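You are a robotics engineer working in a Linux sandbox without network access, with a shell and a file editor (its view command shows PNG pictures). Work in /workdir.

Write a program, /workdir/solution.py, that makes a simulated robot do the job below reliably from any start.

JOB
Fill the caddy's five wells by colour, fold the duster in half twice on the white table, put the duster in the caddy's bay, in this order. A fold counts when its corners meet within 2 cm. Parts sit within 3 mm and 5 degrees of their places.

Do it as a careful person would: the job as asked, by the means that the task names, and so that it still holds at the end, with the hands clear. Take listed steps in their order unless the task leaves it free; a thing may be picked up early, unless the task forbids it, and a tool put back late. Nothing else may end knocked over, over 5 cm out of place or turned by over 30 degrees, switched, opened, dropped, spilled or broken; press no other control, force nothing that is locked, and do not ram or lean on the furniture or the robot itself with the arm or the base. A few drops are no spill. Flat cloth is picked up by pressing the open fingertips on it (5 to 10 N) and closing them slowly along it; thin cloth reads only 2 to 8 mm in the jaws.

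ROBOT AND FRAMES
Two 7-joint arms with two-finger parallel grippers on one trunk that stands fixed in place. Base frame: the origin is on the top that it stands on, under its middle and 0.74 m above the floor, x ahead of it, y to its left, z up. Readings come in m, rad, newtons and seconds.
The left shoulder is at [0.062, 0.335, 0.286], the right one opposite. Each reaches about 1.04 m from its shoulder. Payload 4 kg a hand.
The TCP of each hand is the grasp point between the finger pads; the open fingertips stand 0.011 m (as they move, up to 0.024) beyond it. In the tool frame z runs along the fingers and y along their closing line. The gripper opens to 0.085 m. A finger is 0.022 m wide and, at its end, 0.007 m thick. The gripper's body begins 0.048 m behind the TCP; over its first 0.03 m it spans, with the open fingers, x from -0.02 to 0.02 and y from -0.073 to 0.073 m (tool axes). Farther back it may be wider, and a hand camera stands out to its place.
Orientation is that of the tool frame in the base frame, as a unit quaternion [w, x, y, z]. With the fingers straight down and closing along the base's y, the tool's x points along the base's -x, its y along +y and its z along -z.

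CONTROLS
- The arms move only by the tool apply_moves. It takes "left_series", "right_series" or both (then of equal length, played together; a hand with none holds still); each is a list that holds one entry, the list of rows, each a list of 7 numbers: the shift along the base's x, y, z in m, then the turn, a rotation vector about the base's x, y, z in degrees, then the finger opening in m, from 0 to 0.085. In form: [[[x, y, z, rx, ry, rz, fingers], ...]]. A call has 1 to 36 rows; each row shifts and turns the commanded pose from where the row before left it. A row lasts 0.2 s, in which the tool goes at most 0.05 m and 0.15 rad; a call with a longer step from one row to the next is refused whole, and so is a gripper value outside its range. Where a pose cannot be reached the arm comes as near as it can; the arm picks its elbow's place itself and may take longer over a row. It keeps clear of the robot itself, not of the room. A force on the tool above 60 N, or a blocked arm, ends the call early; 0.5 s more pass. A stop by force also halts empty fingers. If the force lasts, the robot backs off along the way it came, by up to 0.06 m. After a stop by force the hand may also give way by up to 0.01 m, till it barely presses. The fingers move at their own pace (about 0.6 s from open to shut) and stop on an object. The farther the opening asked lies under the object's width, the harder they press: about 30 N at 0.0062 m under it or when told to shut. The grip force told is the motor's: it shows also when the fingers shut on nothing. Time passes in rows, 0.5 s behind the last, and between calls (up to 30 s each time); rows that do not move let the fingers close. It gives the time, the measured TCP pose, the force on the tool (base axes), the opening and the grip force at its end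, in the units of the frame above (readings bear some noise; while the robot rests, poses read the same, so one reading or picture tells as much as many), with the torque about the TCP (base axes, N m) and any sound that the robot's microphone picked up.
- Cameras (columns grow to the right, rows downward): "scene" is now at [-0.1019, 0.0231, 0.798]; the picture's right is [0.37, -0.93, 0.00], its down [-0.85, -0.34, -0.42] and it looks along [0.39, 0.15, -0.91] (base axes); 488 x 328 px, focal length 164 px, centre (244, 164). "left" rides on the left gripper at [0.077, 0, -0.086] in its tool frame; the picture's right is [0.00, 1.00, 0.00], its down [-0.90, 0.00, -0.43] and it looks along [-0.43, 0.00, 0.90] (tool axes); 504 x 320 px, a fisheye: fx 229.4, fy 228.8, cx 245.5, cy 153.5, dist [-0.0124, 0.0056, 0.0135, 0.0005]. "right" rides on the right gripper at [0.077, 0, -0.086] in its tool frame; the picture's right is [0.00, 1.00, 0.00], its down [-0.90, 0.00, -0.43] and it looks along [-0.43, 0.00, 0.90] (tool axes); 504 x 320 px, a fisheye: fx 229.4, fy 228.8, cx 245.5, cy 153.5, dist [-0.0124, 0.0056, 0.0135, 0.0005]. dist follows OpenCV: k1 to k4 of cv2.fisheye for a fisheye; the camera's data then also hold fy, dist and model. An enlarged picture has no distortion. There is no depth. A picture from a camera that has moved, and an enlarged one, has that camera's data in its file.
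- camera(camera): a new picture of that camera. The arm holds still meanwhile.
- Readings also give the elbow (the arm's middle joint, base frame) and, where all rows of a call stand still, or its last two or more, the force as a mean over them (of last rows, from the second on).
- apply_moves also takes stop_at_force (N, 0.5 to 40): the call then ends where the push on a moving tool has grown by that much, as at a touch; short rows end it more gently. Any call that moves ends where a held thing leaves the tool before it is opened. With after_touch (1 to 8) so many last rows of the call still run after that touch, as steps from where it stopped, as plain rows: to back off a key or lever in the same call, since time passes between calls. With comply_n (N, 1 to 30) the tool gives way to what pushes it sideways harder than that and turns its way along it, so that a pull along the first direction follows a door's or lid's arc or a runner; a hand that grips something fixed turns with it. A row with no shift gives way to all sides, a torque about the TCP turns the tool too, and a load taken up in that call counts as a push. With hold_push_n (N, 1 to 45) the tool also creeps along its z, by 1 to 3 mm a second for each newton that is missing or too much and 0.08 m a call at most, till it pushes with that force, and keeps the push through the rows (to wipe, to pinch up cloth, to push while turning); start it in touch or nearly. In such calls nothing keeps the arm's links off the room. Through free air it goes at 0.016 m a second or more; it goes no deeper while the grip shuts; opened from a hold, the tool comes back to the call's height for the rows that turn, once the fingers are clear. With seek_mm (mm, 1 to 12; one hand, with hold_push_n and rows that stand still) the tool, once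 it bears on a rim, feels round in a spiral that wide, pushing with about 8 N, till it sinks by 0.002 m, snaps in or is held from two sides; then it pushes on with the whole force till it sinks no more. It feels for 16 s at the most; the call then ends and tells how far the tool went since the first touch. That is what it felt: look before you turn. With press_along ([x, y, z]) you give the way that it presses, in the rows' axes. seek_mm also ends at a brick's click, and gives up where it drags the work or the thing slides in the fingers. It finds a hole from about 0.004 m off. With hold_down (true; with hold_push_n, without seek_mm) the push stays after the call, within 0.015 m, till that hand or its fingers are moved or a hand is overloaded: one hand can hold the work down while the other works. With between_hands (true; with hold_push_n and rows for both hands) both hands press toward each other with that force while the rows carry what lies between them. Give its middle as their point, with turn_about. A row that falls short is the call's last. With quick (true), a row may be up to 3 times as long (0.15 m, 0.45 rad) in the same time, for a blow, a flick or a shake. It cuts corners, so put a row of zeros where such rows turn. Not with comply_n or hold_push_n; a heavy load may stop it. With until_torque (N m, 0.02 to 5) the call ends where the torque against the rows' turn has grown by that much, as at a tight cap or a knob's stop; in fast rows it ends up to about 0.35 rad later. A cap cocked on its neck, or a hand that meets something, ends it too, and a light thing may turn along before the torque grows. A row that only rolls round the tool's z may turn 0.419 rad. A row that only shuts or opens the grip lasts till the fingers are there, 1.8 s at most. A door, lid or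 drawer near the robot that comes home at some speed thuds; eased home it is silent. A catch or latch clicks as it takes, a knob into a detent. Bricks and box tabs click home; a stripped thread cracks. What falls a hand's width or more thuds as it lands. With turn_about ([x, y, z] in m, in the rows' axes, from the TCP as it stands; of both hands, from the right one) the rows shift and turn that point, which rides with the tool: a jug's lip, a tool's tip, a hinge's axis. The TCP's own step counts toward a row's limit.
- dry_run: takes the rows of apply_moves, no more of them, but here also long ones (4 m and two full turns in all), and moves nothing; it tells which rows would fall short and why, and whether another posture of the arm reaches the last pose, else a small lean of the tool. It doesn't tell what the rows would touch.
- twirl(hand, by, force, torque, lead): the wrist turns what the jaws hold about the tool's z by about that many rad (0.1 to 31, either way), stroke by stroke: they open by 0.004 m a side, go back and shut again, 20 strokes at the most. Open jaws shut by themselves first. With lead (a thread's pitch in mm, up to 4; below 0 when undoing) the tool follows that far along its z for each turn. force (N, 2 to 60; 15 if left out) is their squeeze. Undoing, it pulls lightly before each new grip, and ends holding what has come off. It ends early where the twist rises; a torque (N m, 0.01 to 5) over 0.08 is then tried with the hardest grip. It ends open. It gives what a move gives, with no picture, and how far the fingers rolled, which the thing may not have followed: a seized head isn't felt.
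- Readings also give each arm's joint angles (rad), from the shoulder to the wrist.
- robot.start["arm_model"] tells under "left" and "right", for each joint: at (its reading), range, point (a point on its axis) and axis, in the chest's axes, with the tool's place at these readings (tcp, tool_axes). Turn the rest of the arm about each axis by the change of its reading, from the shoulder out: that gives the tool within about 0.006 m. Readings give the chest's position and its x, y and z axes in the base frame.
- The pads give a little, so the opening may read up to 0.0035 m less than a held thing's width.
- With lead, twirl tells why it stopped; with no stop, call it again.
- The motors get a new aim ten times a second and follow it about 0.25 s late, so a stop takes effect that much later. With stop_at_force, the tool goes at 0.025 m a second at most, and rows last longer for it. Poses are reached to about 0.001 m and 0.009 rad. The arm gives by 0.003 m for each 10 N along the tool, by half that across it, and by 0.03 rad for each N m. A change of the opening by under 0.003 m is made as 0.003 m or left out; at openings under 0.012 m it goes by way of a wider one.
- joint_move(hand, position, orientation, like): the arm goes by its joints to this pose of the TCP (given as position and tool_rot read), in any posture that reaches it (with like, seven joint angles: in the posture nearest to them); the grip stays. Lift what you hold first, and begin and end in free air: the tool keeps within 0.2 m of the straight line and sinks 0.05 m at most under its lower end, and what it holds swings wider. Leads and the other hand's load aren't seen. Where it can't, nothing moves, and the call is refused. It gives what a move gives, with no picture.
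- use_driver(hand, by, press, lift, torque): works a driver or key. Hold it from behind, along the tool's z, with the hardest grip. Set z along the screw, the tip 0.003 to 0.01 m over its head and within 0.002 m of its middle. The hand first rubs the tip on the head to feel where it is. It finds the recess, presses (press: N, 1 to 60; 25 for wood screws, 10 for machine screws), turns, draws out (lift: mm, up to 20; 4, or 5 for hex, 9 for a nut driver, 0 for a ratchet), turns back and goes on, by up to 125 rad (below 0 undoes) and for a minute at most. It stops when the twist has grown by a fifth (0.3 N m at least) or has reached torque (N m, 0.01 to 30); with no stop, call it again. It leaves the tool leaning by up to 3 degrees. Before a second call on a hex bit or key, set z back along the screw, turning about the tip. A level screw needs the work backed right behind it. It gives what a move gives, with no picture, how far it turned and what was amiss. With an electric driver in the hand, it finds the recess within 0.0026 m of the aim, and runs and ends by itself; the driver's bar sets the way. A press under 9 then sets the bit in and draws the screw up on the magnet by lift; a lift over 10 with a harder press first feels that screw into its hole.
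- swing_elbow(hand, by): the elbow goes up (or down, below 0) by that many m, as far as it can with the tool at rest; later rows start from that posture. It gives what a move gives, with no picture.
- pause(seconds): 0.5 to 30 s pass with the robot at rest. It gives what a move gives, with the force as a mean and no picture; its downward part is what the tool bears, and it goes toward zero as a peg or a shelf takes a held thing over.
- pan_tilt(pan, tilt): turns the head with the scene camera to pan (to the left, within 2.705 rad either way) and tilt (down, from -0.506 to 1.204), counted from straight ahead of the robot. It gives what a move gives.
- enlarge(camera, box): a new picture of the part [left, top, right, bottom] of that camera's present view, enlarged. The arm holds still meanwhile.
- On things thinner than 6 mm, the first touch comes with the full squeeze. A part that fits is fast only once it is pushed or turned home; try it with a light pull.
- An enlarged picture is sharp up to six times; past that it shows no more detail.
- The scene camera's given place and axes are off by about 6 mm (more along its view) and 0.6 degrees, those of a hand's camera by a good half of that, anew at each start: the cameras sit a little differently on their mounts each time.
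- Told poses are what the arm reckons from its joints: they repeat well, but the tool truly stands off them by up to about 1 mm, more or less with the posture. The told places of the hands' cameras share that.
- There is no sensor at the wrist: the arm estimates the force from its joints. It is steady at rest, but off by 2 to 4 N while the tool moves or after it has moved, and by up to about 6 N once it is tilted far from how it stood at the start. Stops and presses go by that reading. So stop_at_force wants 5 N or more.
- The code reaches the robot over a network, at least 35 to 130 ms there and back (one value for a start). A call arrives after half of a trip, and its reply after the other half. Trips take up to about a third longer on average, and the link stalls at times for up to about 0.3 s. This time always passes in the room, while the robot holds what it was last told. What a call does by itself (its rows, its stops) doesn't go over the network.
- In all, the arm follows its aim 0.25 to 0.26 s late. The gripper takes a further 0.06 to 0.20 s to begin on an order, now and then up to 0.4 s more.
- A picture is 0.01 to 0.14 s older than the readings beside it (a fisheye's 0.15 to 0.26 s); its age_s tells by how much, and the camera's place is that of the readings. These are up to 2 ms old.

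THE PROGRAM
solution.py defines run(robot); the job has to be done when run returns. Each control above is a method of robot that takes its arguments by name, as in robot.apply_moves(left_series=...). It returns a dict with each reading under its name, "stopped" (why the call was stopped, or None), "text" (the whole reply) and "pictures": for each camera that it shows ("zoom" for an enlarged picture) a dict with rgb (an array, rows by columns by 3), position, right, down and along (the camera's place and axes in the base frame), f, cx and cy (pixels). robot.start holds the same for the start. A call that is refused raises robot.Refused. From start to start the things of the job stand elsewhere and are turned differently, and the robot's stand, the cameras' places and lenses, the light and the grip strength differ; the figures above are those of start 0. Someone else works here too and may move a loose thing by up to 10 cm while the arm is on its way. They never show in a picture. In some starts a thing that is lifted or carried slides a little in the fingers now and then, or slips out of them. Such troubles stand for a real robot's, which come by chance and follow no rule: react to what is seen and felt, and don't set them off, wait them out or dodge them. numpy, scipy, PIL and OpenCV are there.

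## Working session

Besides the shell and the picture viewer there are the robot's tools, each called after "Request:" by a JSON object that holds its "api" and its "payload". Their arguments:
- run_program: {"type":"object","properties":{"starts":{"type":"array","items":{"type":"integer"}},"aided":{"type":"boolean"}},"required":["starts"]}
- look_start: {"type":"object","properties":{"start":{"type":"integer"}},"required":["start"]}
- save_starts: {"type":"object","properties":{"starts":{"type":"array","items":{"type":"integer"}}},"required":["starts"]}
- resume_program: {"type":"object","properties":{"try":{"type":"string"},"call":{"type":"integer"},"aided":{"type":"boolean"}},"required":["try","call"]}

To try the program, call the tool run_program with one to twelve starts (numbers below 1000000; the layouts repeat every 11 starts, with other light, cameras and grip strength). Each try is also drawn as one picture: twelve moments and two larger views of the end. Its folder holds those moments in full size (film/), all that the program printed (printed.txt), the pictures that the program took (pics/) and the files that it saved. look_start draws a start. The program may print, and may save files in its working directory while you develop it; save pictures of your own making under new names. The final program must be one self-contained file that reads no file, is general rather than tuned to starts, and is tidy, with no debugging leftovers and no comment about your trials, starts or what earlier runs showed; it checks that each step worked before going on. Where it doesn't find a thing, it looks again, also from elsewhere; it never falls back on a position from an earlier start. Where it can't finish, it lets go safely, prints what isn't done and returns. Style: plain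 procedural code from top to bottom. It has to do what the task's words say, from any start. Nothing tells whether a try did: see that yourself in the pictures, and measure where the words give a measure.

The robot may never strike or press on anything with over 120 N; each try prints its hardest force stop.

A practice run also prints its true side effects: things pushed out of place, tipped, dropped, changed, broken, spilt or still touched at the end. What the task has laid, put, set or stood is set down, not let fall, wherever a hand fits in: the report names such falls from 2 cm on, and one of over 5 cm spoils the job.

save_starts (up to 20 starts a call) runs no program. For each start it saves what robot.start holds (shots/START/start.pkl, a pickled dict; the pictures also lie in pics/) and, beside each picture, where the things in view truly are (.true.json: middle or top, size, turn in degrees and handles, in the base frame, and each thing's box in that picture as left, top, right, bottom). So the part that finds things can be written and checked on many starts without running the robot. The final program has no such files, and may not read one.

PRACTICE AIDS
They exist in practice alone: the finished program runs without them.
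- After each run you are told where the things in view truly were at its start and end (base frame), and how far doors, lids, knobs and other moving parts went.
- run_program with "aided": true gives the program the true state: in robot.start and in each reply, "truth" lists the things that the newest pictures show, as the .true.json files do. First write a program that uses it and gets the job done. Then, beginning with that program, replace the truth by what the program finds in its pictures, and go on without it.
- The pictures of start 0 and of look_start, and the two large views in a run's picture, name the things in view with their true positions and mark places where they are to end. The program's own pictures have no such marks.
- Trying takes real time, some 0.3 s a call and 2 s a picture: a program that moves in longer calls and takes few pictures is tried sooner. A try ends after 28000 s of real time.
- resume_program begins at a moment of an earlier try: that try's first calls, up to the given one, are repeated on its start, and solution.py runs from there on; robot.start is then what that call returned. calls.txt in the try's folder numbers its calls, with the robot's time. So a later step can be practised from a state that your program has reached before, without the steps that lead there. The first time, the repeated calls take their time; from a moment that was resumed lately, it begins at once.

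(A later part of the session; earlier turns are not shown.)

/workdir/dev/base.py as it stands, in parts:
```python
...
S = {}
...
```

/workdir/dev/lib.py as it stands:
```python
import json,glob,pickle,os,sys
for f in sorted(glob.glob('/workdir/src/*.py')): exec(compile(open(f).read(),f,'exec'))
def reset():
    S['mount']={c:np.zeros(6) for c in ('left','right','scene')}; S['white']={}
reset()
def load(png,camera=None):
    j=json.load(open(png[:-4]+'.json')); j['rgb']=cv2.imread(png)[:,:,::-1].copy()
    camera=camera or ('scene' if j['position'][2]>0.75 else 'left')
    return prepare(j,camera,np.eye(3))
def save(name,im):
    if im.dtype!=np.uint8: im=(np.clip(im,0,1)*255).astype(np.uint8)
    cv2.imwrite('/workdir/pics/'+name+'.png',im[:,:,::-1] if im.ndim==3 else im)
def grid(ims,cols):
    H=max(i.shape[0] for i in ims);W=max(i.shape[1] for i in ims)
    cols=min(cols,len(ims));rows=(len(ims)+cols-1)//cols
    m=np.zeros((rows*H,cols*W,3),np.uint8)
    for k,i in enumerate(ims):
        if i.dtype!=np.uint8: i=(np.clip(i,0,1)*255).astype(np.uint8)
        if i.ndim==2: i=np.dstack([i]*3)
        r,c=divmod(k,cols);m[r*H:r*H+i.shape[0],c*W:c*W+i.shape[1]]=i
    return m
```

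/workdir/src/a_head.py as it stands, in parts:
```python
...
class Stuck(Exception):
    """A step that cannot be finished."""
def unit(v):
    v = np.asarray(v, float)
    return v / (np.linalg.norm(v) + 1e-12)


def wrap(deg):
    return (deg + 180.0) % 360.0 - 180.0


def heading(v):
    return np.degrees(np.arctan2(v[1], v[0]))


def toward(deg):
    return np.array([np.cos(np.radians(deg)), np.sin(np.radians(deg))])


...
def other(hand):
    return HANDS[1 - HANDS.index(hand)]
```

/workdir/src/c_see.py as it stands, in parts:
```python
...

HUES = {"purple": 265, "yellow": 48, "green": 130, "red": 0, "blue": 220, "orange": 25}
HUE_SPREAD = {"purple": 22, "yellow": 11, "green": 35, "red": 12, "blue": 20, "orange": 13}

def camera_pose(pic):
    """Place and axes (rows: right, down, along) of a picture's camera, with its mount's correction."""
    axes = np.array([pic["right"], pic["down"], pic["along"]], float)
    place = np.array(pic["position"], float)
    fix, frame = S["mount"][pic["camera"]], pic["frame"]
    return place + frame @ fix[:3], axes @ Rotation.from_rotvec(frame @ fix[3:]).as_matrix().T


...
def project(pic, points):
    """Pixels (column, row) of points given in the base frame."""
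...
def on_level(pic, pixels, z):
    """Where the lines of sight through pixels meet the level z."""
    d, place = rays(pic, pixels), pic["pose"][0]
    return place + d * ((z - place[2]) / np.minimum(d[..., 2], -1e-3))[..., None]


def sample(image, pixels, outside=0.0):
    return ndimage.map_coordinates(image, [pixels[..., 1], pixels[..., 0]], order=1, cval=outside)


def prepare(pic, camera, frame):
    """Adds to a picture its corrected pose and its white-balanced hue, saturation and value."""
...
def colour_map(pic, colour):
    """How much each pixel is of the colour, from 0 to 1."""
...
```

View /workdir/pics/m.png

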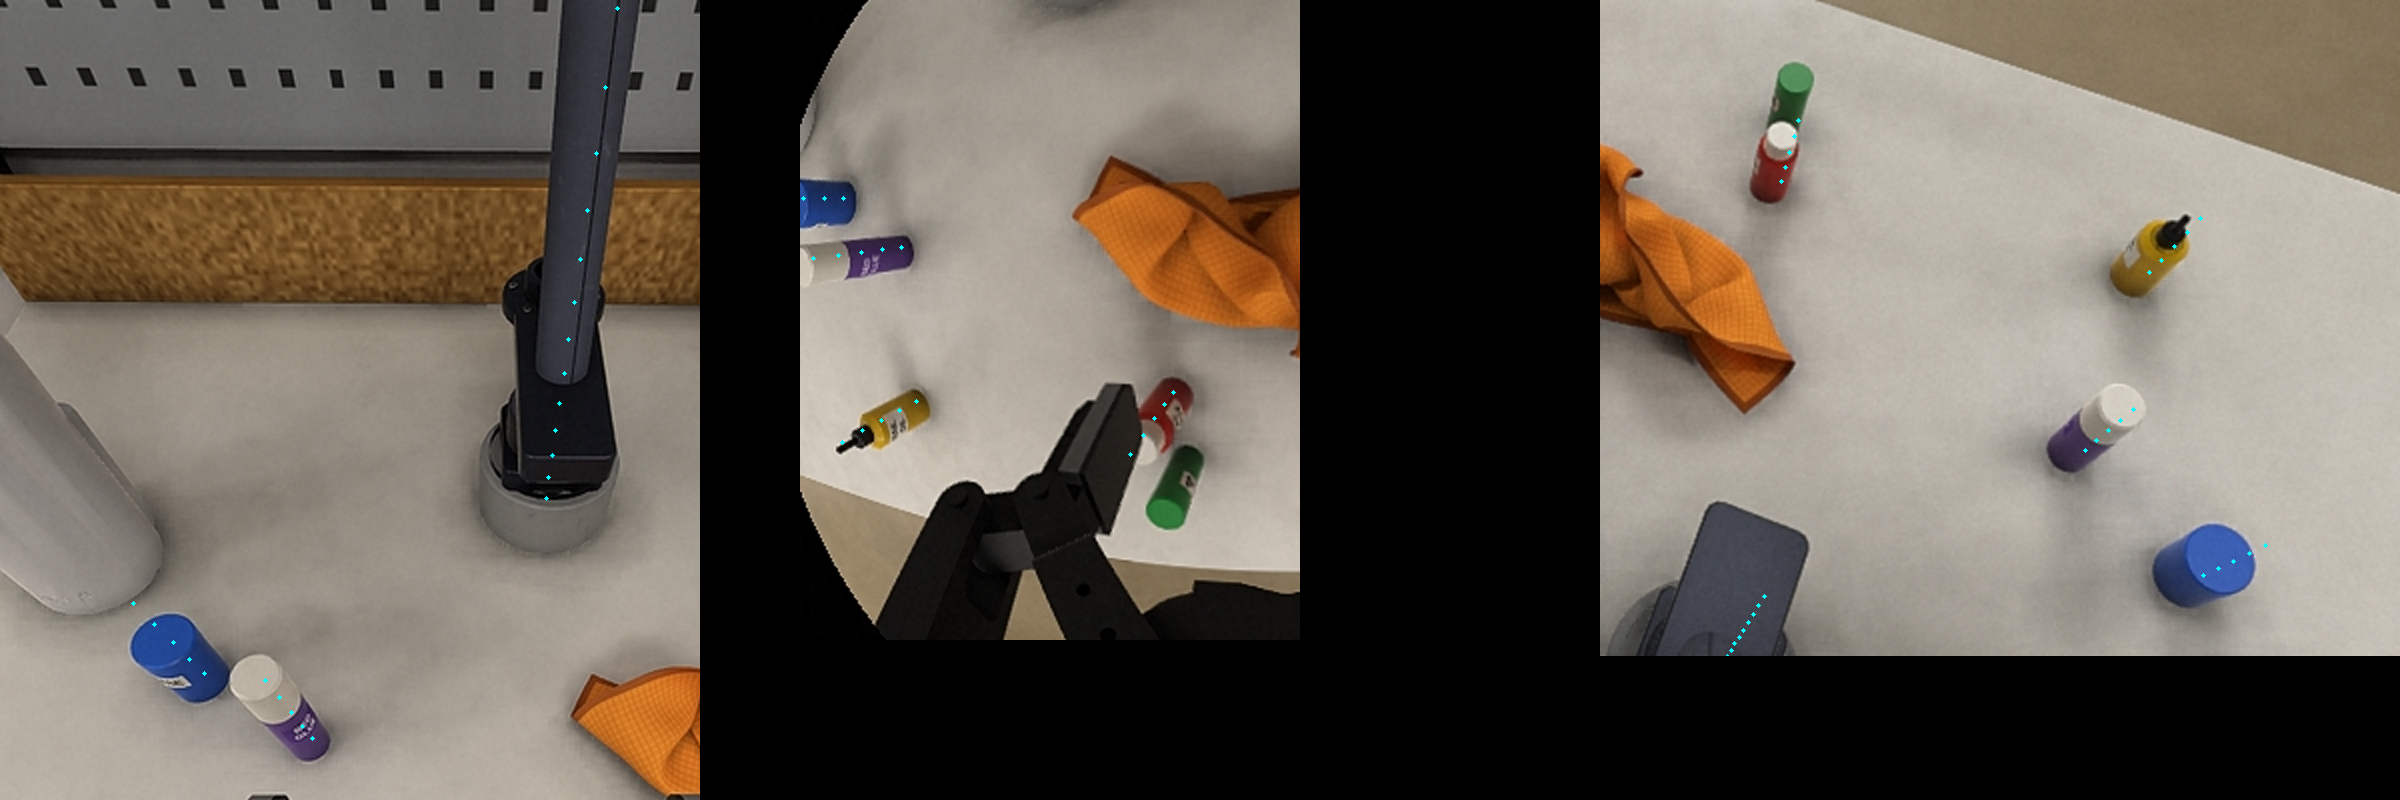

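```bash
cd /workdir; cat > src/b_arm.py <<'EOF'
# ---------------------------------------------------------------- arms
# A pose is [x, y, z, yaw, lean, side, opening]: the camera's side of the tool faces the heading
# yaw, the wrist leans that way by lean and sideways by side (degrees). Yaw is not wrapped, so that
# it also tells how the wrist is wound.

UPPER_ARM, FOREARM, WRIST_TO_TCP = 0.421, 0.314, 0.3095
CELL = 0.01
MAP_X, MAP_Y = np.arange(-0.3, 0.85, CELL), np.arange(-0.95, 0.96, CELL)
MAP = np.dstack(np.meshgrid(MAP_X, MAP_Y, indexing="ij"))
POST = [([0.01, 0, 0], [0.01, 0, 0.09], 0.05), ([0, 0, 0.1], [-0.08, 0, 0.7], 0.035)]


def make_pose(xy, z, yaw, lean=0.0, side=0.0, opening=OPEN):
    return np.array([xy[0], xy[1], z, yaw, lean, side, opening], float)


def changed(pose, shift=(0, 0, 0), z=None, opening=None):
    new = pose.copy()
    new[:len(shift)] += shift
    if z is not None:
        new[2] = z
    if opening is not None:
        new[6] = opening
    return new


def axes_of(pose):
    return Rotation.from_euler("ZYX", pose[..., 3:6], degrees=True).as_matrix() * [1.0, -1.0, -1.0]


def wrist_of(pose):
    return pose[..., :3] - WRIST_TO_TCP * axes_of(pose)[..., 2]


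def bearing(hand, pose):
    """Heading of the wrist as seen from the shoulder."""
    return heading(wrist_of(pose) - S["shoulder"][hand])


def wound(hand, pose):
    """The same pose with the yaw at which the wrist is wound least."""
    new = pose.copy()
    new[3] = bearing(hand, pose) + wrap(pose[3] - bearing(hand, pose))
    return new


def measured_axes(hand):
    w, x, y, z = S["now"][hand + "_tool_rot"]
    return Rotation.from_quat([x, y, z, w]).as_matrix()


def measured(hand):
    """The pose that the readings give, with the opening last asked."""
    aim = S["aim"][hand]
    yaw, lean, side = Rotation.from_matrix(measured_axes(hand) * [1, -1, -1]).as_euler("ZYX", degrees=True)
    position = S["now"][hand + "_position"]
    return make_pose(position, position[2], aim[3] + wrap(yaw - aim[3]), lean, side, aim[6])


def resync(hand):
    """Takes the aim from the readings and the winding from the last joint."""
    pose = measured(hand)
    roll = np.degrees(S["now"][hand + "_joint angles"][6]) * (-1 if hand == "left" else 1)
    expected = bearing(hand, pose) + roll
    pose[3] = expected + wrap(pose[3] - expected)
    S["aim"][hand] = pose


def posture(hand, poses):
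    """Elbow, wrist and the room left to the joint limits (below 0: out of reach), elbow up."""
    poses = np.atleast_2d(poses)
    shoulder, axes, wrist = S["shoulder"][hand], axes_of(poses), wrist_of(poses)
    span = wrist - shoulder
    length, flat = np.linalg.norm(span, axis=1), np.hypot(span[:, 0], span[:, 1])
    cosine = (UPPER_ARM ** 2 + length ** 2 - FOREARM ** 2) / (2 * UPPER_ARM * length)
    rise = np.arctan2(span[:, 2], flat) + np.arccos(np.clip(cosine, -1, 1))
    out = span * [1, 1, 0] / flat[:, None]
    elbow = shoulder + UPPER_ARM * (out * np.cos(rise)[:, None] + UP * np.sin(rise)[:, None])
    forearm = (wrist - elbow) / FOREARM
    bent = np.arccos(np.clip(np.sum(forearm * axes[:, :, 2], axis=1), -1, 1))
    hinge = np.cross(forearm, axes[:, :, 2])
    outward = np.cross(axes[:, :, 2], hinge)
    roll = np.degrees(np.arctan2(np.sum(outward * axes[:, :, 1], axis=1), np.sum(outward * axes[:, :, 0], axis=1)))
    nominal = poses[:, 3] - heading(span.T)
    roll = np.radians(nominal + wrap(roll + 180 - nominal))
    room = np.min([(length - 0.255) * 5, (0.715 - length) * 5, (flat - 0.12) * 5, 1.97 - bent, bent - 0.2,
                   2.85 - np.abs(roll)], axis=0)
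    return elbow, wrist, room


def tool_balls(opening):
    """Balls (x, y, z, radius in the tool frame) that cover the fingers, the gripper and its camera."""
    finger, knuckle = opening / 2 + 0.004, 0.035 + opening * 0.25
    balls = [(0, s * finger, z, 0.011) for s in (-1, 1) for z in (0.012, -0.005)]
    balls += [(0, s * (finger + 0.008), -0.028, 0.015) for s in (-1, 1)]
    balls += [(0, s * knuckle, z, 0.02) for s in (-1, 0, 1) for z in (-0.068, -0.09)]
    balls += [(0.08, s * 0.012, -0.098, 0.024) for s in (-1, 1)] + [(0.05, 0, -0.13, 0.03)]
    balls += [(0, 0, z, 0.045) for z in (-0.12, -0.17, -0.22, -0.27, -0.31)]
    return np.array(balls)


def to_segment(points, a, b):
    a, b = np.asarray(a, float), np.asarray(b, float)
    along = np.sum((points - a) * (b - a), axis=-1) / (np.sum((b - a) ** 2, axis=-1) + 1e-12)
    return np.linalg.norm(points - a - np.clip(along, 0, 1)[..., None] * (b - a), axis=-1)


def balls_at(poses, load=0.0):
    """The tool's balls at poses; load is how far something in the jaws hangs below the TCP."""
    poses = np.atleast_2d(poses)
    balls = tool_balls(poses[:, 6].max())
    centres = poses[:, None, :3] + np.einsum("nij,kj->nki", axes_of(poses), balls[:, :3])
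    radii = balls[:, 3]
    if load:
        centres = np.concatenate([centres, poses[:, None, :3] - UP * (load - 0.02)], axis=1)
        radii = np.append(radii, 0.02)
    return centres, radii


def gap_to_robot(hand, poses, load=0.0):
    """Least gap between the arm at poses and the post, the arms' feet and its own upper arm."""
    centres, radii = balls_at(poses, load)
    elbow, wrist, _ = posture(hand, poses)
    parts = POST + [(s * [1, 1, 0], s, 0.052) for s in S["shoulder"].values()]
    gaps = [(to_segment(centres, a, b) - r - radii).min() for a, b, r in parts]
    gaps.append((to_segment(centres[:, :-2], S["shoulder"][hand], elbow[:, None]) - 0.05 - radii[:-2]).min())
    links = np.concatenate([np.linspace(elbow, wrist, 6), np.linspace(elbow * 0 + S["shoulder"][hand], elbow, 6)])
    gaps += [to_segment(links, a, b).min() - r - 0.05 for a, b, r in POST]
    return min(gaps)


def gap_to_things(poses, things, load=0.0):
    """Least gap between the tool at poses and things, given as rows (x, y, radius, height)."""
    if not len(things):
        return 1.0
    centres, radii = balls_at(poses, load)
    things = np.asarray(things)
    beside = np.linalg.norm(centres[:, :, None, :2] - things[:, :2], axis=-1) - things[:, 2]
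    above = centres[:, :, None, 2] - things[:, 3]
    return (np.hypot(np.maximum(beside, 0), np.maximum(above, 0)) - radii[:, None]).min()


def line(start, end, step=0.04, turn=7.5):
    """Poses a row apart from start (left out) to end; the opening is set at once."""
    angle = np.degrees(Rotation.from_matrix(axes_of(start).T @ axes_of(end)).magnitude())
    angle = max(angle, np.abs(end - start)[3:6].max())
    count = max(1, int(np.ceil(max(np.linalg.norm((end - start)[:3]) / step, angle / turn) - 1e-6)))
    poses = np.linspace(start, end, count + 1)[1:]
    poses[:, 6] = end[6]
    return poses


def through(start, stops, step=0.04):
    stops = [start] + list(stops)
    return np.concatenate([line(a, b, step) for a, b in zip(stops, stops[1:])])


def swing(hand, start, end, bulge=0.0, step=0.04):
    """Poses that take the wrist round the shoulder on an arc."""
    t = np.linspace(0, 1, 121)
    poses = np.linspace(start, end, len(t))
    shoulder = S["shoulder"][hand][:2]
    a, b = wrist_of(start)[:2] - shoulder, wrist_of(end)[:2] - shoulder
    radius = np.linalg.norm(a) * (1 - t) + np.linalg.norm(b) * t + bulge * np.sin(np.pi * t)
    wrists = shoulder + radius[:, None] * toward(heading(a) * (1 - t) + heading(b) * t).T
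    poses[:, :2] += wrists - wrist_of(poses)[:, :2]
    poses[:, 6] = end[6]
    turns = Rotation.from_matrix(axes_of(poses[1:]) @ axes_of(poses[:-1]).transpose(0, 2, 1)).magnitude()
    cost = np.maximum(np.linalg.norm(np.diff(poses[:, :3], axis=0), axis=1) / step, turns / 0.135)
    cost = np.concatenate([[0], np.cumsum(cost + 1e-9)])
    marks = np.linspace(0, cost[-1], int(np.ceil(cost[-1])) + 1)[1:]
    return np.array([np.interp(marks, cost, column) for column in poses.T]).T


def rows_of(start, poses):
    chain = np.vstack([start, poses])
    axes = axes_of(chain)
    turns = Rotation.from_matrix(axes[1:] @ axes[:-1].transpose(0, 2, 1)).as_rotvec(degrees=True)
    return np.hstack([np.diff(chain[:, :3], axis=0), turns, np.clip(chain[1:, 6:], 0, OPEN)]).tolist()


def in_reach(hand, poses):
    """Asks the robot whether it can follow the poses from where the hand stands."""
    keep = np.unique(np.round(np.linspace(0, len(poses) - 1, min(len(poses), 36))).astype(int))
    try:
        reply = S["robot"].dry_run(**{hand + "_series": [rows_of(S["aim"][hand], poses[keep])]})
    except S["robot"].Refused:
        return False
    return "fall short" not in reply["text"]


def play(paths, **options):
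    """Plays the poses of one or both hands; tells whether they got to the end."""
    count = max(len(poses) for poses in paths.values())
    paths = {hand: np.vstack([poses] + [poses[-1]] * (count - len(poses))) for hand, poses in paths.items()}
    calls = -(-count // 36)
    for part in np.array_split(np.arange(count), calls):
        series = {hand + "_series": [rows_of(S["aim"][hand], poses[part])] for hand, poses in paths.items()}
        S["now"] = S["robot"].apply_moves(**series, **options)
        arrived = not S["now"]["stopped"]
        for hand, poses in paths.items():
            S["aim"][hand] = poses[part[-1]].copy()
            off = np.abs(measured(hand) - S["aim"][hand])
            missed = off[:3].max() > 0.008 or off[3:6].max() > 3
            if S["now"]["stopped"] or missed or "hold_push_n" in options:
                S["aim"][hand] = measured(hand)
            arrived = arrived and not missed
        if not arrived:
            return False
    return True


def move(hand, *stops, step=0.04, **options):
    return play({hand: through(S["aim"][hand], stops, step)}, **options)


def grip(hand, opening):
    return move(hand, changed(S["aim"][hand], opening=opening))


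def width(hand):
    return S["now"][hand + "_width"]


def rest(seconds=0.5):
    S["now"] = S["robot"].pause(seconds=seconds)


def routes(hand, start, goal, things, load=0.0, least=0.0, step=0.04):
    """Clear ways (up, round, down) from start to goal, the lowest first."""
    lowest = max(least, min(start[2], goal[2]))
    for height in [lowest] + [z for z in (0.17, 0.22, 0.28, 0.36, 0.42) if z > lowest + 0.02]:
        a, b = changed(start, z=max(height, start[2])), changed(goal, z=max(height, goal[2]))
        for bulge in (0.0, 0.06, -0.05, 0.13):
            arc = swing(hand, a, b, bulge, step)
            inner = arc[1:-1] if len(arc) > 2 else arc
            if (posture(hand, inner)[2].min() > min(0, posture(hand, [a, b])[2].min())
                    and gap_to_robot(hand, inner, load) > min(0.012, gap_to_robot(hand, [a, b], load) - 0.003)
                    and gap_to_things(inner, things, load) > min(0.015, gap_to_things([a, b], things, load) - 0.003)):
                rise = [line(start, a, step)] if a[2] > start[2] + 1e-4 else []
                drop = [line(b, goal, step)] if b[2] > goal[2] + 1e-4 else []
                yield np.concatenate(rise + [arc] + drop)
                break


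def travel(hand, goal, things=None, load=0.0, least=0.0, step=0.04):
    """Takes the hand to goal by a clear way; tells whether it got there."""
    things = obstacles() if things is None else things
    for poses in itertools.islice(routes(hand, S["aim"][hand], goal, things, load, least, step), 3):
        if in_reach(hand, poses):
            return play({hand: poses})
    return False


def parked(hand):
    s = 1 if hand == "left" else -1
    return make_pose(S["shoulder"][hand][:2] + 0.3 * toward(60 * s), 0.38, 75 * s, -10, opening=S["aim"][hand][6])


def unwind(hand, goal):
    """Goes by the joints to goal, elbow up and wrist unwound."""
    x, y, z, w = Rotation.from_matrix(axes_of(goal)).as_quat()
    s = -1 if hand == "left" else 1
    first = s * np.radians(bearing(hand, goal))
    S["now"] = S["robot"].joint_move(hand=hand, position=goal[:3].tolist(), orientation=[w, x, y, z],
                                     like=[first, 0.2, 0, 1.5, 0, 1.4, s * np.radians(goal[3]) - first])
    resync(hand)


def park(hand):
    """Takes the hand up and aside, out of the head camera's view of the table's middle."""
    goal = parked(hand)
    if np.abs(S["aim"][hand] - goal)[:3].max() < 0.01:
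        return
    if abs(S["now"][hand + "_joint angles"][2]) < 0.5 and travel(hand, goal):
        return
    now = S["aim"][hand]
    move(hand, changed(now, z=max(now[2], 0.4)), changed(now, (min(0, 0.38 - now[0]), 0), z=0.41))
    try:
        unwind(hand, goal)
    except S["robot"].Refused:
        if not travel(hand, goal):
            raise Stuck(f"the {hand} arm can't get out of the way")


EOF
python3 - <<'EOF'
s=open('/workdir/src/c_see.py').read()
s=s.replace('''HUES = {"purple": 265, "yellow": 48, "green": 130, "red": 0, "blue": 220, "orange": 25}
HUE_SPREAD = {"purple": 22, "yellow": 11, "green": 35, "red": 12, "blue": 20, "orange": 13}''','''HUES = {"purple": 262, "yellow": 49, "green": 130, "red": 0, "blue": 220, "orange": 25}
HUE_SPREAD = {"purple": 22, "yellow": 12, "green": 35, "red": 12, "blue": 18, "orange": 14}''')
s+='''def look(camera, points=None):
    """A new picture; with points, an enlarged one of the part of the view that holds them."""
    frame = np.eye(3) if camera == "scene" else measured_axes(camera)
    if points is not None:
        lens = S["lens"][camera]
        view = dict(lens, position=lens["position"], right=lens["right"], down=lens["down"], along=lens["along"])
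        if camera != "scene":
            turn = frame @ lens["frame"].T
            view.update({key: turn @ lens[key] for key in ("right", "down", "along")}, frame=frame,
                        position=S["now"][camera + "_position"] + turn @ (lens["position"] - lens["tcp"]))
        view["pose"] = camera_pose(view)
        pixels = project(view, np.reshape(points, (-1, 3)))
        size = np.array(lens["rgb"].shape[1::-1])
        low, high = np.clip(pixels.min(0), 0, size - 40), np.clip(pixels.max(0), 40, size)
        middle, half = (low + high) / 2, np.maximum(high - low, 40) / 2
        box = np.concatenate([np.maximum(middle - half, 0), np.minimum(middle + half, size)])
        pic = S["robot"].enlarge(camera=camera, box=[int(round(edge)) for edge in box])["pictures"]["zoom"]
        return prepare(pic, camera, frame)
    pic = prepare(S["robot"].camera(camera=camera)["pictures"][camera], camera, frame)
    if camera == "scene":
        S["lens"][camera] = pic
    return pic


def around(xy, reach, low=0.0, high=0.0):
    """Points on the rims of an upright cylinder."""
    ring = np.asarray(xy)[:2] + reach * toward(np.arange(0, 360, 15)).T
    return np.array([at(p, z) for z in (low, high) for p in ring])


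def from_above(pic, image, places, z=0.0, outside=0.0):
    """What image shows at places (an array of x, y) on the level z."""
    points = np.concatenate([places, np.full(places.shape[:-1] + (1,), z)], axis=-1)
    return sample(image, project(pic, points), outside)


def square(middle, reach, cell):
    steps = np.arange(-reach, reach + cell / 2, cell)
    return np.dstack(np.meshgrid(middle[0] + steps, middle[1] + steps, indexing="ij"))


def climb(score, start, steps):
    """The parameters near start at which score is highest."""
    start, steps = np.asarray(start, float), np.asarray(steps, float)
    simplex = np.vstack([np.zeros(len(start)), np.eye(len(start))])
    best = optimize.minimize(lambda u: -score(start + u * steps), simplex[0], method="Nelder-Mead",
                             options={"initial_simplex": simplex, "xatol": 0.02, "fatol": 1e-3})
    return start + best.x * steps, -best.fun


'''
open('/workdir/src/c_see.py','w').write(s)
EOF
cat > dev/t1.py <<'EOF'
exec(open('/workdir/dev/lib.py').read())
S['shoulder']={'left':np.array([.06,.33,.286]),'right':np.array([.06,-.33,.286])}
for h,p,j in (('left',[0.138,0.44,0.06,90,30,0,0.085],[-1.342, 0.585, -0.066, 2.41, -0.178, 0.667, -0.12]),('left',[0.3,0.62,0.42,90,15,0,.085],[-1.072, 0.316, -0.112, 1.154, -0.122, 1.887, -0.635]),('right',[0.251,0.064,0.04,180,0,0,0.085],[1.052, 0.686, -0.087, 1.878, 0.091, 0.579, 1.946]),('right',[0.3,-0.05,0.2,180,-50,0,0.085],[0.443, 0.799, -0.152, 1.401, -0.339, 1.705, 2.639]),('right',[0.22,-0.58,0.15,-180,25,0,0.085],[-0.691, 0.276, 0.935, 2.398, -0.937, 0.862, -0.794])):
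    p=np.array(p); print(posture(h,p),gap_to_robot(h,p))
EOF
sed -i 's/    roll = np.radians(nominal + wrap(roll + 180 - nominal))/&\n    print(roll,bent,nominal)/' src/b_arm.py; python3 dev/t1.py; sed -i '/print(roll,bent,nominal)/d' src/b_arm.py
```

```text
[3.20870953] [0.66591369] [16.41589938]
[3.20870953] [0.66591369] [16.41589938]
(array([[0.12499029, 0.55059204, 0.63864205]]), array([[0.138     , 0.59475   , 0.32803486]]), array([-0.35870953])) 0.04566577197995694
[-2.53480953] [1.8910902] [32.9620177]
[-2.53480953] [1.8910902] [32.9620177]
(array([[0.13005451, 0.4380312 , 0.68682743]]), array([[0.3       , 0.70010449, 0.71895404]]), array([0.0789098])) 0.20317787223169576
[-1.11940551] [0.57908284] [115.86278874]
[-1.11940551] [0.57908284] [115.86278874]
(array([[ 0.17604102, -0.09062742,  0.61230699]]), array([[0.251 , 0.064 , 0.3495]]), array([0.37908284])) 0.10186642658563341
[-0.42867726] [1.73080315] [149.59173513]
[-0.42867726] [1.73080315] [149.59173513]
(array([[ 0.31753946, -0.17885255,  0.58276401]]), array([[ 0.53709076, -0.05      ,  0.39894277]]), array([0.23919685])) 0.17473733802191374
[-4.1828496] [0.64768172] [-96.66188219]
[-4.1828496] [0.64768172] [-96.66188219]
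(array([[ 0.07010289, -0.41649838,  0.69789436]]), array([[ 0.08919965, -0.58      ,  0.43050226]]), array([-1.3328496])) 0.1453903618168606
```

```bash
cd /workdir; sed -i 's/wrap(roll + 180 - nominal)/wrap(roll - nominal)/' src/b_arm.py
cat >> src/c_see.py <<'EOF'
def calibrate(camera, sightings):
    """Corrects a camera's mount from sightings (picture, pixel, key, z, place or None)."""
    keys = sorted({key for _, _, key, _, place in sightings if place is None})
    first = [next(on_level(p, pixel, z)[:2] for p, pixel, k, z, _ in sightings if k == key) for key in keys]
    prior = np.array([0.006] * 3 + [0.01] * 3) * (1.0 if camera == "scene" else 0.6)

    def misses(u):
        S["mount"][camera] = u[:6]
        out = [u[:6] / prior]
        for pic, pixel, key, z, place in sightings:
            pic["pose"] = camera_pose(pic)
            place = u[6:].reshape(-1, 2)[keys.index(key)] if place is None else place
            out.append((on_level(pic, pixel, z)[:2] - place) / 0.0007)
        return np.concatenate(out)

    start = np.concatenate([S["mount"][camera]] + first)
    best = optimize.least_squares(misses, start, loss="soft_l1", f_scale=2.0, x_scale=0.001).x
    misses(best)
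    return dict(zip(keys, best[6:].reshape(-1, 2)))


def views_of(hand, target, distance, slant, turns, opening=OPEN):
    """Poses from which the hand's camera looks at target, slant off the vertical, turned by turns."""
    outward = heading(np.asarray(target[:2]) - S["shoulder"][hand][:2])
    for turn in turns:
        pose = make_pose((0, 0), 0, outward + turn, slant - 18.0, opening=opening)
        eye = target + distance * at(toward(pose[3]) * np.sin(np.radians(slant)), np.cos(np.radians(slant)))
        pose[:3] = eye - axes_of(pose) @ [0.077, 0, -0.086]
        pose = wound(hand, pose)
        if posture(hand, pose)[2][0] > 0 and gap_to_robot(hand, pose) > 0.015 < gap_to_things(pose, obstacles()):
            yield pose


EOF
cat > src/d_table.py <<'EOF'
# ---------------------------------------------------------------- the table and what stands on it

def obstacles(but=None):
    """What the tools have to keep clear of, as rows (x, y, radius, height)."""
    rows = [S["tall"], S["heap"]]
    for part in PARTS:
        colour = part["colour"]
        if colour in S["wells"]:
            top = WELL_FLOOR + part["height"] if colour in S["filled"] else WELL_TOP
            rows.append([[*S["wells"][colour], part["radius"] + 0.005, top]])
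        if colour in S["loose"] and colour != but:
            foot, axis = S["loose"][colour]
            top = part["height"] if axis[2] > 0.7 else 2 * part["radius"]
            rows.append([[*(foot + axis * part["height"] * t)[:2], part["radius"], top] for t in (0, 0.5, 1)])
    return np.vstack(rows)


def note_heap(pic):
    """Notes where the duster lies, as a thing to keep clear of."""
    cells = MAP[::2, ::2]
    seen = from_above(pic, colour_map(pic, "orange"), cells, 0.025) > 0.5
    places = cells[seen & (cells[..., 0] > -0.1) & (cells[..., 0] < 0.55) & (np.abs(cells[..., 1]) < 0.45)]
    S["heap"] = np.column_stack([places, np.full(len(places), 0.012), np.full(len(places), 0.075)])


EOF
cat > src/e_wells.py <<'EOF'
# ---------------------------------------------------------------- the five parts and their wells

# In the order of the leaflet. body: height of the coloured body; cap: the radius of what is above
# it; grip: height at which the part is taken.
PARTS = (
    dict(name="glue stick", colour="purple", radius=0.0125, height=0.092, body=0.056, cap=0.0125, grip=0.054),
    dict(name="oil bottle", colour="yellow", radius=0.014, height=0.088, body=0.058, cap=0.005, grip=0.047),
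    dict(name="nozzle tube", colour="green", radius=0.011, height=0.062, body=0.062, cap=0.0, grip=0.047),
    dict(name="paste bottle", colour="red", radius=0.012, height=0.070, body=0.055, cap=0.009, grip=0.047),
    dict(name="grease pot", colour="blue", radius=0.0185, height=0.050, body=0.050, cap=0.0, grip=0.046),
)
WELL_TOP, WELL_FLOOR = 0.022, 0.004
CIRCLE = toward(np.arange(0, 360, 10)).T


def find_well(pic, part, middle, reach):
    """Middle of the rim of the part's well near middle, and how clearly it shows."""
    bright = colour_map(pic, part["colour"]) * pic["hsv"][..., 2]
    bright = bright / (np.percentile(bright[bright > 0.03], 90) if (bright > 0.03).any() else 1.0)
    wall = part["radius"] + 0.003
    rims = [(wall, 1.0), (wall - 0.0032, -0.5), (wall + 0.0032, -0.5)]
    cell = 0.001 if reach < 0.2 else 0.002
    places = square(middle, reach, cell)
    size = int(0.028 / cell)
    distance = np.hypot(*np.mgrid[-size:size + 1, -size:size + 1]) * cell
    rings = [np.exp(-((distance - r) / cell) ** 2) for r, _ in rims]
    kernel = sum(weight * ring / ring.sum() for ring, (_, weight) in zip(rings, rims))
    response = cv2.filter2D(from_above(pic, bright, places, WELL_TOP), -1, kernel)
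    start = places.reshape(-1, 2)[np.argmax(response)]
    return climb(lambda xy: sum(w * from_above(pic, bright, xy + r * CIRCLE, WELL_TOP).mean() for r, w in rims),
                 start, [0.001, 0.001])


def find_row(pic, middle, reach):
    """The five wells, if the picture shows them in a row."""
    found = {part["colour"]: find_well(pic, part, middle, reach) for part in PARTS}
    places = np.array([xy for xy, _ in found.values()])
    spread = np.linalg.svd(places - places.mean(0), compute_uv=False)
    if min(score for _, score in found.values()) > 0.12 and spread[0] < 0.2 and spread[1] < 0.012:
        return {colour: xy for colour, (xy, _) in found.items()}
    return None


def locate_caddy():
    """Finds the wells, picks the arm that works at them and calibrates that hand's camera on them."""
    for places in ([None], [(0.15, 0.55), (0.35, 0.55), (0.0, 0.62), (0.25, 0.7)]):
        for place, hand in itertools.product(places, HANDS):
            s = np.array([1, 1 if hand == "left" else -1])
            if place is not None:
                pose = next(views_of(hand, at(place * s, 0), 0.48, 5, (0, 40, -40)), None)
                if pose is None or not travel(hand, pose):
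                    continue
            wells = find_row(look(hand), np.array([0.17, 0.55]) * s, 0.32)
            if wells:
                S["near"], S["wells"] = hand, wells
                return
    raise Stuck("the caddy's wells were not found")


def calibrate_on_wells():
    hand = S["near"]
    middle = at(np.mean(list(S["wells"].values()), axis=0), WELL_TOP)
    sightings = []
    for distance, slant, turns in ((0.3, 10, (-75, -55, -35)), (0.3, 10, (75, 55, 35)), (0.24, 40, (10, 30, -10))):
        for farther in (0.0, 0.08, 0.16):
            pose = next(views_of(hand, middle, distance + farther, slant, turns), None)
            if pose is not None and travel(hand, pose):
                rest()
                pic = look(hand, [around(xy, 0.035, 0, WELL_TOP) for xy in S["wells"].values()])
                for part in PARTS:
                    xy, score = find_well(pic, part, S["wells"][part["colour"]], 0.13)
                    if score > 0.25:
                        sightings.append((pic, project(pic, at(xy, WELL_TOP)), part["colour"], WELL_TOP, None))
                break
    S["wells"].update(calibrate(hand, sightings))


def hull_of(pic, foot, axis, radius, low, high):
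    across = unit(np.cross(axis, [1, 0, 0] if abs(axis[0]) < 0.8 else [0, 1, 0]))
    rim = radius * CIRCLE @ [across, np.cross(axis, across)]
    pixels = project(pic, np.concatenate([foot + rim + axis * low, foot + rim + axis * high]))
    return cv2.convexHull(np.clip(pixels, -2000, 2000).astype(np.float32))[:, 0]


def overlap(pic, part, foot, axis, hidden=None):
    """How well the part's coloured body, at foot and along axis, matches the picture (0 to 1)."""
    body = hull_of(pic, foot, axis, part["radius"], 0, part["body"])
    margin = 3 + 0.12 * np.ptp(body, axis=0).max()
    low = np.clip(body.min(0) - margin, 0, None).astype(int)
    high = np.minimum(body.max(0) + margin, pic["rgb"].shape[1::-1]).astype(int)
    if (high - low).min() < 3:
        return 0.0
    window = np.s_[low[1]:high[1], low[0]:high[0]]
    fine = 4 if (high - low).max() < 150 else 2
    model = np.zeros((high - low)[::-1] * fine, np.uint8)
    shapes = [(body, 255)]
    if part["cap"] and (pic["pose"][0] - foot) @ axis > part["body"]:
        shapes.append((hull_of(pic, foot, axis, part["cap"], part["body"], part["height"]), 0))
    for hull, value in shapes:
        cv2.fillConvexPoly(model, np.round(((hull - low + 0.5) * fine - 0.5) * 16).astype(np.int32), value, 8, 4)
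    model = cv2.resize(model, tuple(int(n) for n in high - low), interpolation=cv2.INTER_AREA) / 255.0
    seen = colour_map(pic, part["colour"])[window]
    shown = 1.0 if hidden is None else ~hidden[window]
    both = (model * seen * shown).sum()
    return both / (((model + seen) * shown).sum() - both + 1.0)


def standing(u):
    return at(u, 0.0), UP


def lying(part, u):
    axis = at(toward(u[2]), 0)
    return at(u, part["radius"]) - axis * part["body"] / 2, axis


def find_part(pic, part, middle, reach):
    """The best match of the part on the table near middle: (score, foot, axis)."""
    seen = ndimage.binary_closing(colour_map(pic, part["colour"]) > 0.5, iterations=2)
    count, _, stats, centres = cv2.connectedComponentsWithStats(seen.astype(np.uint8))
    best = (0.0, None, None)
    for index in 1 + np.argsort(-stats[1:, cv2.CC_STAT_AREA])[:12]:
        xy = on_level(pic, centres[index], part["body"] * 0.4)[:2]
        full = cv2.contourArea(hull_of(pic, at(xy, 0), UP, part["radius"], 0, part["body"]))
        at_well = any(np.linalg.norm(xy - well) < 0.03 for well in S["wells"].values())
        if at_well or np.linalg.norm(xy - middle) > reach or not 0.12 < stats[index, cv2.CC_STAT_AREA] / (full + 1) < 3:
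            continue
        xy, score = climb(lambda u: overlap(pic, part, *standing(u)), xy, [0.004, 0.004])
        best = max(best, (score, *standing(xy)), key=lambda b: b[0])
        if score < 0.75:
            xy = on_level(pic, centres[index], part["radius"])[:2]
            turn = max(range(0, 180, 15), key=lambda a: overlap(pic, part, *lying(part, [*xy, a])))
            u, score = climb(lambda u: overlap(pic, part, *lying(part, u)), [*xy, turn], [0.003, 0.003, 6])
            best = max(best, (score - 0.12, *lying(part, u)), key=lambda b: b[0])
    return best


def survey_parts():
    """Looks with the head camera where the loose parts and the duster are."""
    middle = np.array([0.22, 0.0])
    pic = look("scene", [[x, y, 0] for x in (-0.04, 0.52) for y in (-0.36, 0.36)])
    note_heap(pic)
    for part in PARTS:
        if part["colour"] not in S["filled"]:
            score, foot, axis = find_part(pic, part, middle, 0.42)
            trace("survey", part["colour"], score, foot, axis)
            if score > 0.4:
                S["loose"][part["colour"]] = foot, axis
    return pic


def over_well(part, lean, z):
    """The pose over the part's well: the jaws close across the row, the wrist is on its empty end."""
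    hand = S["near"]
    row = S["wells"]["blue"] - S["wells"]["purple"]
    return wound(hand, make_pose(S["wells"][part["colour"]], z, heading(row), lean, opening=0.0))


def lean_for(part):
    """The least lean at which the arm gets down to the part's well with room to spare."""
    for lean in (12, 18, 24, 30, 35, 40):
        poses = [over_well(part, lean, z) for z in (part["grip"], 0.12)]
        if posture(S["near"], poses)[2].min() > 0.06:
            return lean
    raise Stuck(f"the {part['colour']} well is out of reach")


def ways_to_take(hand, part, xy, lean):
    """Poses that grip the part standing at xy, the clearest first."""
    outward = heading(xy - S["shoulder"][hand][:2])
    things = obstacles(but=part["colour"])
    ways = []
    for turn in range(-150, 151, 15):
        pose = wound(hand, make_pose(xy, part["grip"], outward + turn, lean, opening=2 * part["radius"] + 0.024))
        path = np.array([changed(pose, z=z) for z in (part["grip"], 0.09, 0.13, 0.17)])
        gap = min(gap_to_things(path, things), gap_to_robot(hand, path))
        if posture(hand, path)[2].min() > 0.03 and gap > 0.002:
            ways.append((min(gap, 0.03) - abs(pose[3] - S["aim"][hand][3]) * 2e-5 - abs(turn) * 2e-5, pose))
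    return [pose for _, pose in sorted(ways, key=lambda way: -way[0])]


def take(hand, part, lean):
    """Looks at the part from close by and grips it; tells whether the jaws hold it."""
    colour = part["colour"]
    for _ in range(4):
        foot, axis = S["loose"][colour]
        hover = part["height"] + 0.045
        pose = next((p for p in ways_to_take(hand, part, foot[:2], lean)[:4] if travel(hand, changed(p, z=hover))), None)
        if pose is None:
            return False
        rest()
        score, new, axis = find_part(look(hand, around(foot, 0.045, 0, part["height"])), part, foot[:2], 0.05)
        trace("close", colour, score, new, axis)
        if score < 0.5:
            score, new, axis = find_part(look(hand), part, foot[:2], 0.2)
            trace("wide", colour, score, new, axis)
            if score < 0.4:
                del S["loose"][colour]
                return False
        elif axis[2] > 0.7 and np.linalg.norm(new - foot) < 0.025:
            S["loose"][colour] = new, axis
            break
        S["loose"][colour] = new, axis
        if axis[2] < 0.7:
            return False
    else:
        return False
    pose[:2] = new[:2]
    S["aim"][hand] = measured(hand)
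    if not move(hand, changed(pose, z=hover - 0.01), changed(pose, (0, 0, 0.008)), pose, pose, step=0.03):
        move(hand, changed(S["aim"][hand], z=hover))
        return False
    grip(hand, 2 * part["radius"] + 0.004)
    grip(hand, 0.0)
    trace("grip", width(hand), measured(hand)[:3] - pose[:3])
    if not holds(hand, part):
        move(hand, pose, changed(pose, z=hover))
        return False
    axes = measured_axes(hand)
    offset = axes.T @ (new - S["now"][hand + "_position"])
    S["held"] = offset * [1, 0, 1], axes.T @ UP
    del S["loose"][colour]
    return True


def holds(hand, part):
    return -0.005 < width(hand) - 2 * part["radius"] < 0.003


def held_at(hand):
    """Foot and axis of the part in the jaws, in the base frame."""
    axes = measured_axes(hand)
    return S["now"][hand + "_position"] + axes @ S["held"][0], axes @ S["held"][1]


def refit_held(pic, hand, part):
    """Measures how the part now sits in the jaws: shifts along and across it and its turn."""
    axes = measured_axes(hand)
    foot, axis = held_at(hand)
    tcp = np.array(S["now"][hand + "_position"])
    hidden = ndimage.binary_dilation((pic["hsv"][..., 2] < 0.2) & (colour_map(pic, part["colour"]) < 0.3), iterations=2)

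    def placed(u):
        turn = Rotation.from_rotvec(axes[:, 1] * np.radians(u[2])).as_matrix()
        return tcp + turn @ (foot - tcp + axis * u[0] + np.cross(axes[:, 1], axis) * u[1]) + axes[:, 1] * u[3], turn @ axis

    before = overlap(pic, part, foot, axis, hidden)
    u, score = climb(lambda u: overlap(pic, part, *placed(u), hidden), np.zeros(4), [0.003, 0.001, 4, 0.001])
    trace("held", before, score, u)


def put_in_well(part, lean):
    """Carries the part to its well and sets it in; tells whether it stands there."""
    hand, colour = S["near"], part["colour"]
    hover = over_well(part, lean, part["grip"] + WELL_TOP + 0.045)
    move(hand, changed(S["aim"][hand], (0, 0, 0.03)), step=0.02)
    pic = look(hand, around(held_at(hand)[0], 0.035, 0.02, 0.1))
    refit_held(pic, hand, part)
    if not travel(hand, hover, load=part["grip"], least=0.17 if S["near"] == "left" else 0.33):
        raise Stuck(f"there is no clear way to the {colour} well")
    rest()
    trace("carried", width(hand))
    if not holds(hand, part):
        return False
    pic = look(hand, around(S["wells"][colour], 0.035, 0, 0.125))
    refit_held(pic, hand, part)
    xy, score = find_well(pic, part, S["wells"][colour], 0.03)
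    trace("well", score, xy, xy - S["wells"][colour])
    S["wells"][colour] = xy
    S["aim"][hand] = measured(hand)
    foot, _ = held_at(hand)
    above = changed(S["aim"][hand], at(xy, WELL_TOP + 0.004) - foot)
    move(hand, changed(above, (0, 0, 0.008)), above, above, step=0.025)
    foot, _ = held_at(hand)
    trace("above", foot[:2] - xy, foot[2])
    start = changed(S["aim"][hand], xy - foot[:2])
    move(hand, start, changed(start, (0, 0, -WELL_TOP - 0.004)), step=0.003, stop_at_force=7)
    foot, _ = held_at(hand)
    trace("down", foot[:2] - xy, foot[2], S["now"]["stopped"], S["now"][hand + "_force"])
    if foot[2] > 0.012:
        play({hand: np.array([S["aim"][hand]] * 3)}, hold_push_n=8, seek_mm=4, press_along=[0, 0, -1])
        foot, _ = held_at(hand)
        trace("seek", foot[:2] - xy, foot[2], S["now"]["text"][-300:])
    grip(hand, 2 * part["radius"] + 0.014)
    move(hand, changed(S["aim"][hand], z=part["height"] + 0.05))
    S["filled"].add(colour)
    return True


def fill_wells():
    hand = S["near"]
    for part in PARTS:
        for _ in range(4):
            if part["colour"] in S["filled"]:
                break
            survey_parts()
            lean = lean_for(part)
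            if part["colour"] in S["loose"] and take(hand, part, lean):
                put_in_well(part, lean)
            else:
                park(hand)


EOF
cat > src/z_run.py <<'EOF'
# ---------------------------------------------------------------- the job

def begin(robot):
    start = robot.start
    S.clear()
    S.update(robot=robot, now=start, aim={}, shoulder={}, lens={}, white={}, wells={}, loose={}, filled=set(),
             mount={camera: np.zeros(6) for camera in HANDS + ("scene",)},
             tall=np.zeros((0, 4)), heap=np.zeros((0, 4)))
    for hand in HANDS:
        joints = np.array(start["arm_model"][hand]["point"]) + start["chest position"]
        S["shoulder"][hand] = at(joints[0], joints[1, 2])
        S["aim"][hand] = make_pose((0, 0), 0, 0)
        resync(hand)
        S["lens"][hand] = prepare(start["pictures"][hand], hand, measured_axes(hand))
        S["lens"][hand]["tcp"] = np.array(start[hand + "_position"])
    S["white"].clear()


def run(robot):
    begin(robot)
    try:
        for hand in HANDS:
            now = S["aim"][hand]
            move(hand, changed(now, z=0.39))
            park(hand)
        S["now"] = robot.pan_tilt(pan=0.0, tilt=1.2)
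        look("scene")
        locate_caddy()
        trace("wells", S["wells"])
        look(other(S["near"]))
        calibrate_on_wells()
        trace("wells", S["wells"], S["mount"][S["near"]])
        fill_wells()
        park(S["near"])
    except Stuck as trouble:
        print("Not done:", trouble)
EOF
cat > dev/hook.py <<'EOF'


# ---- practice only
import time as _time
_LOG = open("log.txt", "w")
_T = {"t": 0, "n": 0, "truth": {}, "t0": _time.time()}
np.set_printoptions(precision=4, suppress=True, linewidth=200)
def trace(*a):
    print("[%d %.0fs]" % (_T["n"], _T["t"]), *[round(float(x), 4) if isinstance(x, (float, np.floating)) else x for x in a], file=_LOG, flush=True)
class _Robot:
    def __init__(self, robot):
        self._r = robot; self.start = robot.start; self.Refused = robot.Refused
        self._see(robot.start)
    def _see(self, r):
        _T["t"] = r.get("time_s", _T["t"])
        for t in r.get("truth", []) or []:
            old = _T["truth"].get(t["name"])
            _T["truth"][t["name"]] = t
    def __getattr__(self, name):
        def call(**kw):
            try:
                r = getattr(self._r, name)(**kw)
            except self._r.Refused as e:
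                trace("REFUSED", name, str(e)[:300]); raise
            _T["n"] += 1
            self._see(r)
            if name == "dry_run":
                if "fall short" in r["text"]: trace("DRY", r["text"][:200])
            elif r.get("stopped") and "stop_at_force" not in kw: trace("STOP", name, r["stopped"][:150])
            elif name == "apply_moves":
                extra = [l for l in r["text"].split("\n") if "short" in l or "sound" in l or "heard" in l]
                if extra: trace("NOTE", extra)
            if name in ("camera", "enlarge") and "truth" in r:
                import json
                with open("truth.jsonl", "a") as f: f.write(json.dumps({"n": _T["n"], "t": _T["t"], "pos": [float(x) for x in list(r["pictures"].values())[0]["position"]], "truth": r["truth"]}) + "\n")
            return r
        return call
_run = run
def run(robot):
    try:
        _run(_Robot(robot))
    finally:
        trace("END wall", _time.time() - _T["t0"], "cpu", _time.process_time())
EOF
cat > build.sh <<'EOF'
#!/bin/bash
cd /workdir; cat src/*.py $@ dev/hook.py > solution.py; python3 -m py_compile solution.py && wc -l solution.py
EOF
chmod +x build.sh; echo 'def trace(*a): pass' >> dev/lib.py; ./build.sh
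```

```text
900 solution.py
```

Request:
{"api": "run_program", "payload": {"starts": [0,2,5], "aided": true}}

```text
start 0: the program ran to its end; ended at 54 s after 40 calls; force stops 0; side effects: none; picture: runs/007_start0/film.png
truly, at the start (base frame, m): glue stick middle [0.2, -0.156, 0.046], turned 148.0 degrees; oil bottle middle [0.321, -0.166, 0.044], turned 172.0 degrees; nozzle tube middle [0.341, 0.064, 0.031], turned -173.0 degrees; paste bottle middle [0.297, 0.059, 0.035], turned 175.0 degrees; grease pot middle [0.155, -0.233, 0.025], turned 61.0 degrees; duster middle [0.21, 0.152, 0.023], its own corners [[0.247, 0.157, 0.001], [0.182, 0.23, 0.001], [0.243, 0.175, 0.001], [0.152, 0.025, 0.001]], 18% lying open; white table top [0.09, 0.2, 0.0], turned -90.0 degrees; caddy's bay top [0.273, 0.525, 0.004], turned -90.0 degrees; care caddy middle [0.24, 0.525, 0.011], turned 90.0 degrees
truly, at the end (base frame, m): glue stick middle [0.2, -0.156, 0.046], turned 148.0 degrees; oil bottle middle [0.272, 0.464, 0.048], turned -138.0 degrees; nozzle tube middle [0.341, 0.064, 0.031], turned -173.0 degrees; paste bottle middle [0.297, 0.059, 0.035], turned 175.0 degrees; grease pot middle [0.155, -0.233, 0.025], turned 61.0 degrees; duster middle [0.21, 0.152, 0.023], its own corners [[0.247, 0.157, 0.001], [0.182, 0.23, 0.001], [0.243, 0.175, 0.001], [0.152, 0.025, 0.001]], 18% lying open; white table top [0.09, 0.2, 0.0], turned -90.0 degrees; caddy's bay top [0.273, 0.525, 0.004], turned -90.0 degrees; care caddy middle [0.24, 0.525, 0.011], turned 90.0 degrees; leaflet middle [-0.136, 0.453, 0.133], turned 83.0 degrees
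Not done: there is no clear way to the yellow well

start 2: the program ran to its end; ended at 128 s after 78 calls; force stops 0; side effects: none; picture: runs/007_start2/film.png
truly, at the start (base frame, m): glue stick middle [0.101, 0.189, 0.046], turned -61.0 degrees; oil bottle middle [0.393, -0.032, 0.044], turned 77.0 degrees; nozzle tube middle [0.083, 0.021, 0.031], turned 101.0 degrees; paste bottle middle [0.193, 0.009, 0.035], turned 27.0 degrees; grease pot middle [0.304, 0.18, 0.025], turned 8.0 degrees; duster middle [0.121, -0.193, 0.019], its own corners [[0.087, -0.216, 0.001], [0.179, -0.256, 0.001], [0.076, -0.241, 0.001], [0.1, -0.056, 0.001]], 21% lying open; white table top [0.26, -0.25, 0.0], turned 90.0 degrees; caddy's bay top [0.078, -0.575, 0.004], turned 90.0 degrees; leaflet middle [0.429, -0.343, 0.133], turned -80.0 degrees
truly, at the end (base frame, m): glue stick middle [0.216, -0.49, 0.05], turned -120.0 degrees; oil bottle middle [0.213, -0.534, 0.048], turned 69.0 degrees; nozzle tube middle [0.083, 0.021, 0.031], turned 101.0 degrees; paste bottle middle [0.377, -0.264, 0.013], turned 142.0 degrees; grease pot middle [0.304, 0.18, 0.025], turned 8.0 degrees; duster middle [0.121, -0.193, 0.019], its own corners [[0.087, -0.216, 0.001], [0.179, -0.256, 0.001], [0.076, -0.241, 0.001], [0.1, -0.056, 0.001]], 21% lying open; white table top [0.26, -0.25, 0.0], turned 90.0 degrees; caddy's bay top [0.076, -0.576, 0.004], turned 89.0 degrees; leaflet middle [0.516, -0.236, 0.133], turned -90.0 degrees
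Not done: there is no clear way to the red well

start 5: the program ran to its end; ended at 116 s after 78 calls; force stops 0; side effects: none; picture: runs/007_start5/film.png
truly, at the start (base frame, m): glue stick middle [0.399, -0.113, 0.046], turned 24.0 degrees; oil bottle middle [0.136, -0.067, 0.044], turned 113.0 degrees; nozzle tube middle [0.057, -0.186, 0.031], turned -156.0 degrees; paste bottle middle [0.291, -0.051, 0.035], turned 125.0 degrees; grease pot middle [0.36, -0.196, 0.025], turned 2.0 degrees; duster middle [0.194, 0.183, 0.02], its own corners [[0.241, 0.183, 0.001], [0.206, 0.267, 0.001], [0.252, 0.182, 0.009], [0.159, 0.054, 0.001]], 22% lying open; white table top [0.09, 0.2, 0.0], turned -90.0 degrees; caddy's bay top [0.272, 0.525, 0.004], turned -90.0 degrees; care caddy middle [0.24, 0.525, 0.011], turned 90.0 degrees
truly, at the end (base frame, m): glue stick middle [0.136, 0.444, 0.05], turned 121.0 degrees; nozzle tube middle [0.057, -0.186, 0.031], turned -156.0 degrees; paste bottle middle [0.243, 0.557, 0.041], turned -103.0 degrees; grease pot middle [0.36, -0.196, 0.025], turned 2.0 degrees; duster middle [0.194, 0.183, 0.02], its own corners [[0.241, 0.183, 0.001], [0.206, 0.267, 0.001], [0.252, 0.182, 0.009], [0.159, 0.054, 0.001]], 22% lying open; white table top [0.09, 0.2, 0.0], turned -90.0 degrees; caddy's bay top [0.274, 0.529, 0.004], turned -91.0 degrees; care caddy middle [0.242, 0.53, 0.011], turned 89.0 degrees; leaflet middle [-0.14, 0.321, 0.133], turned 84.0 degrees
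Not done: there is no clear way to the red well
```

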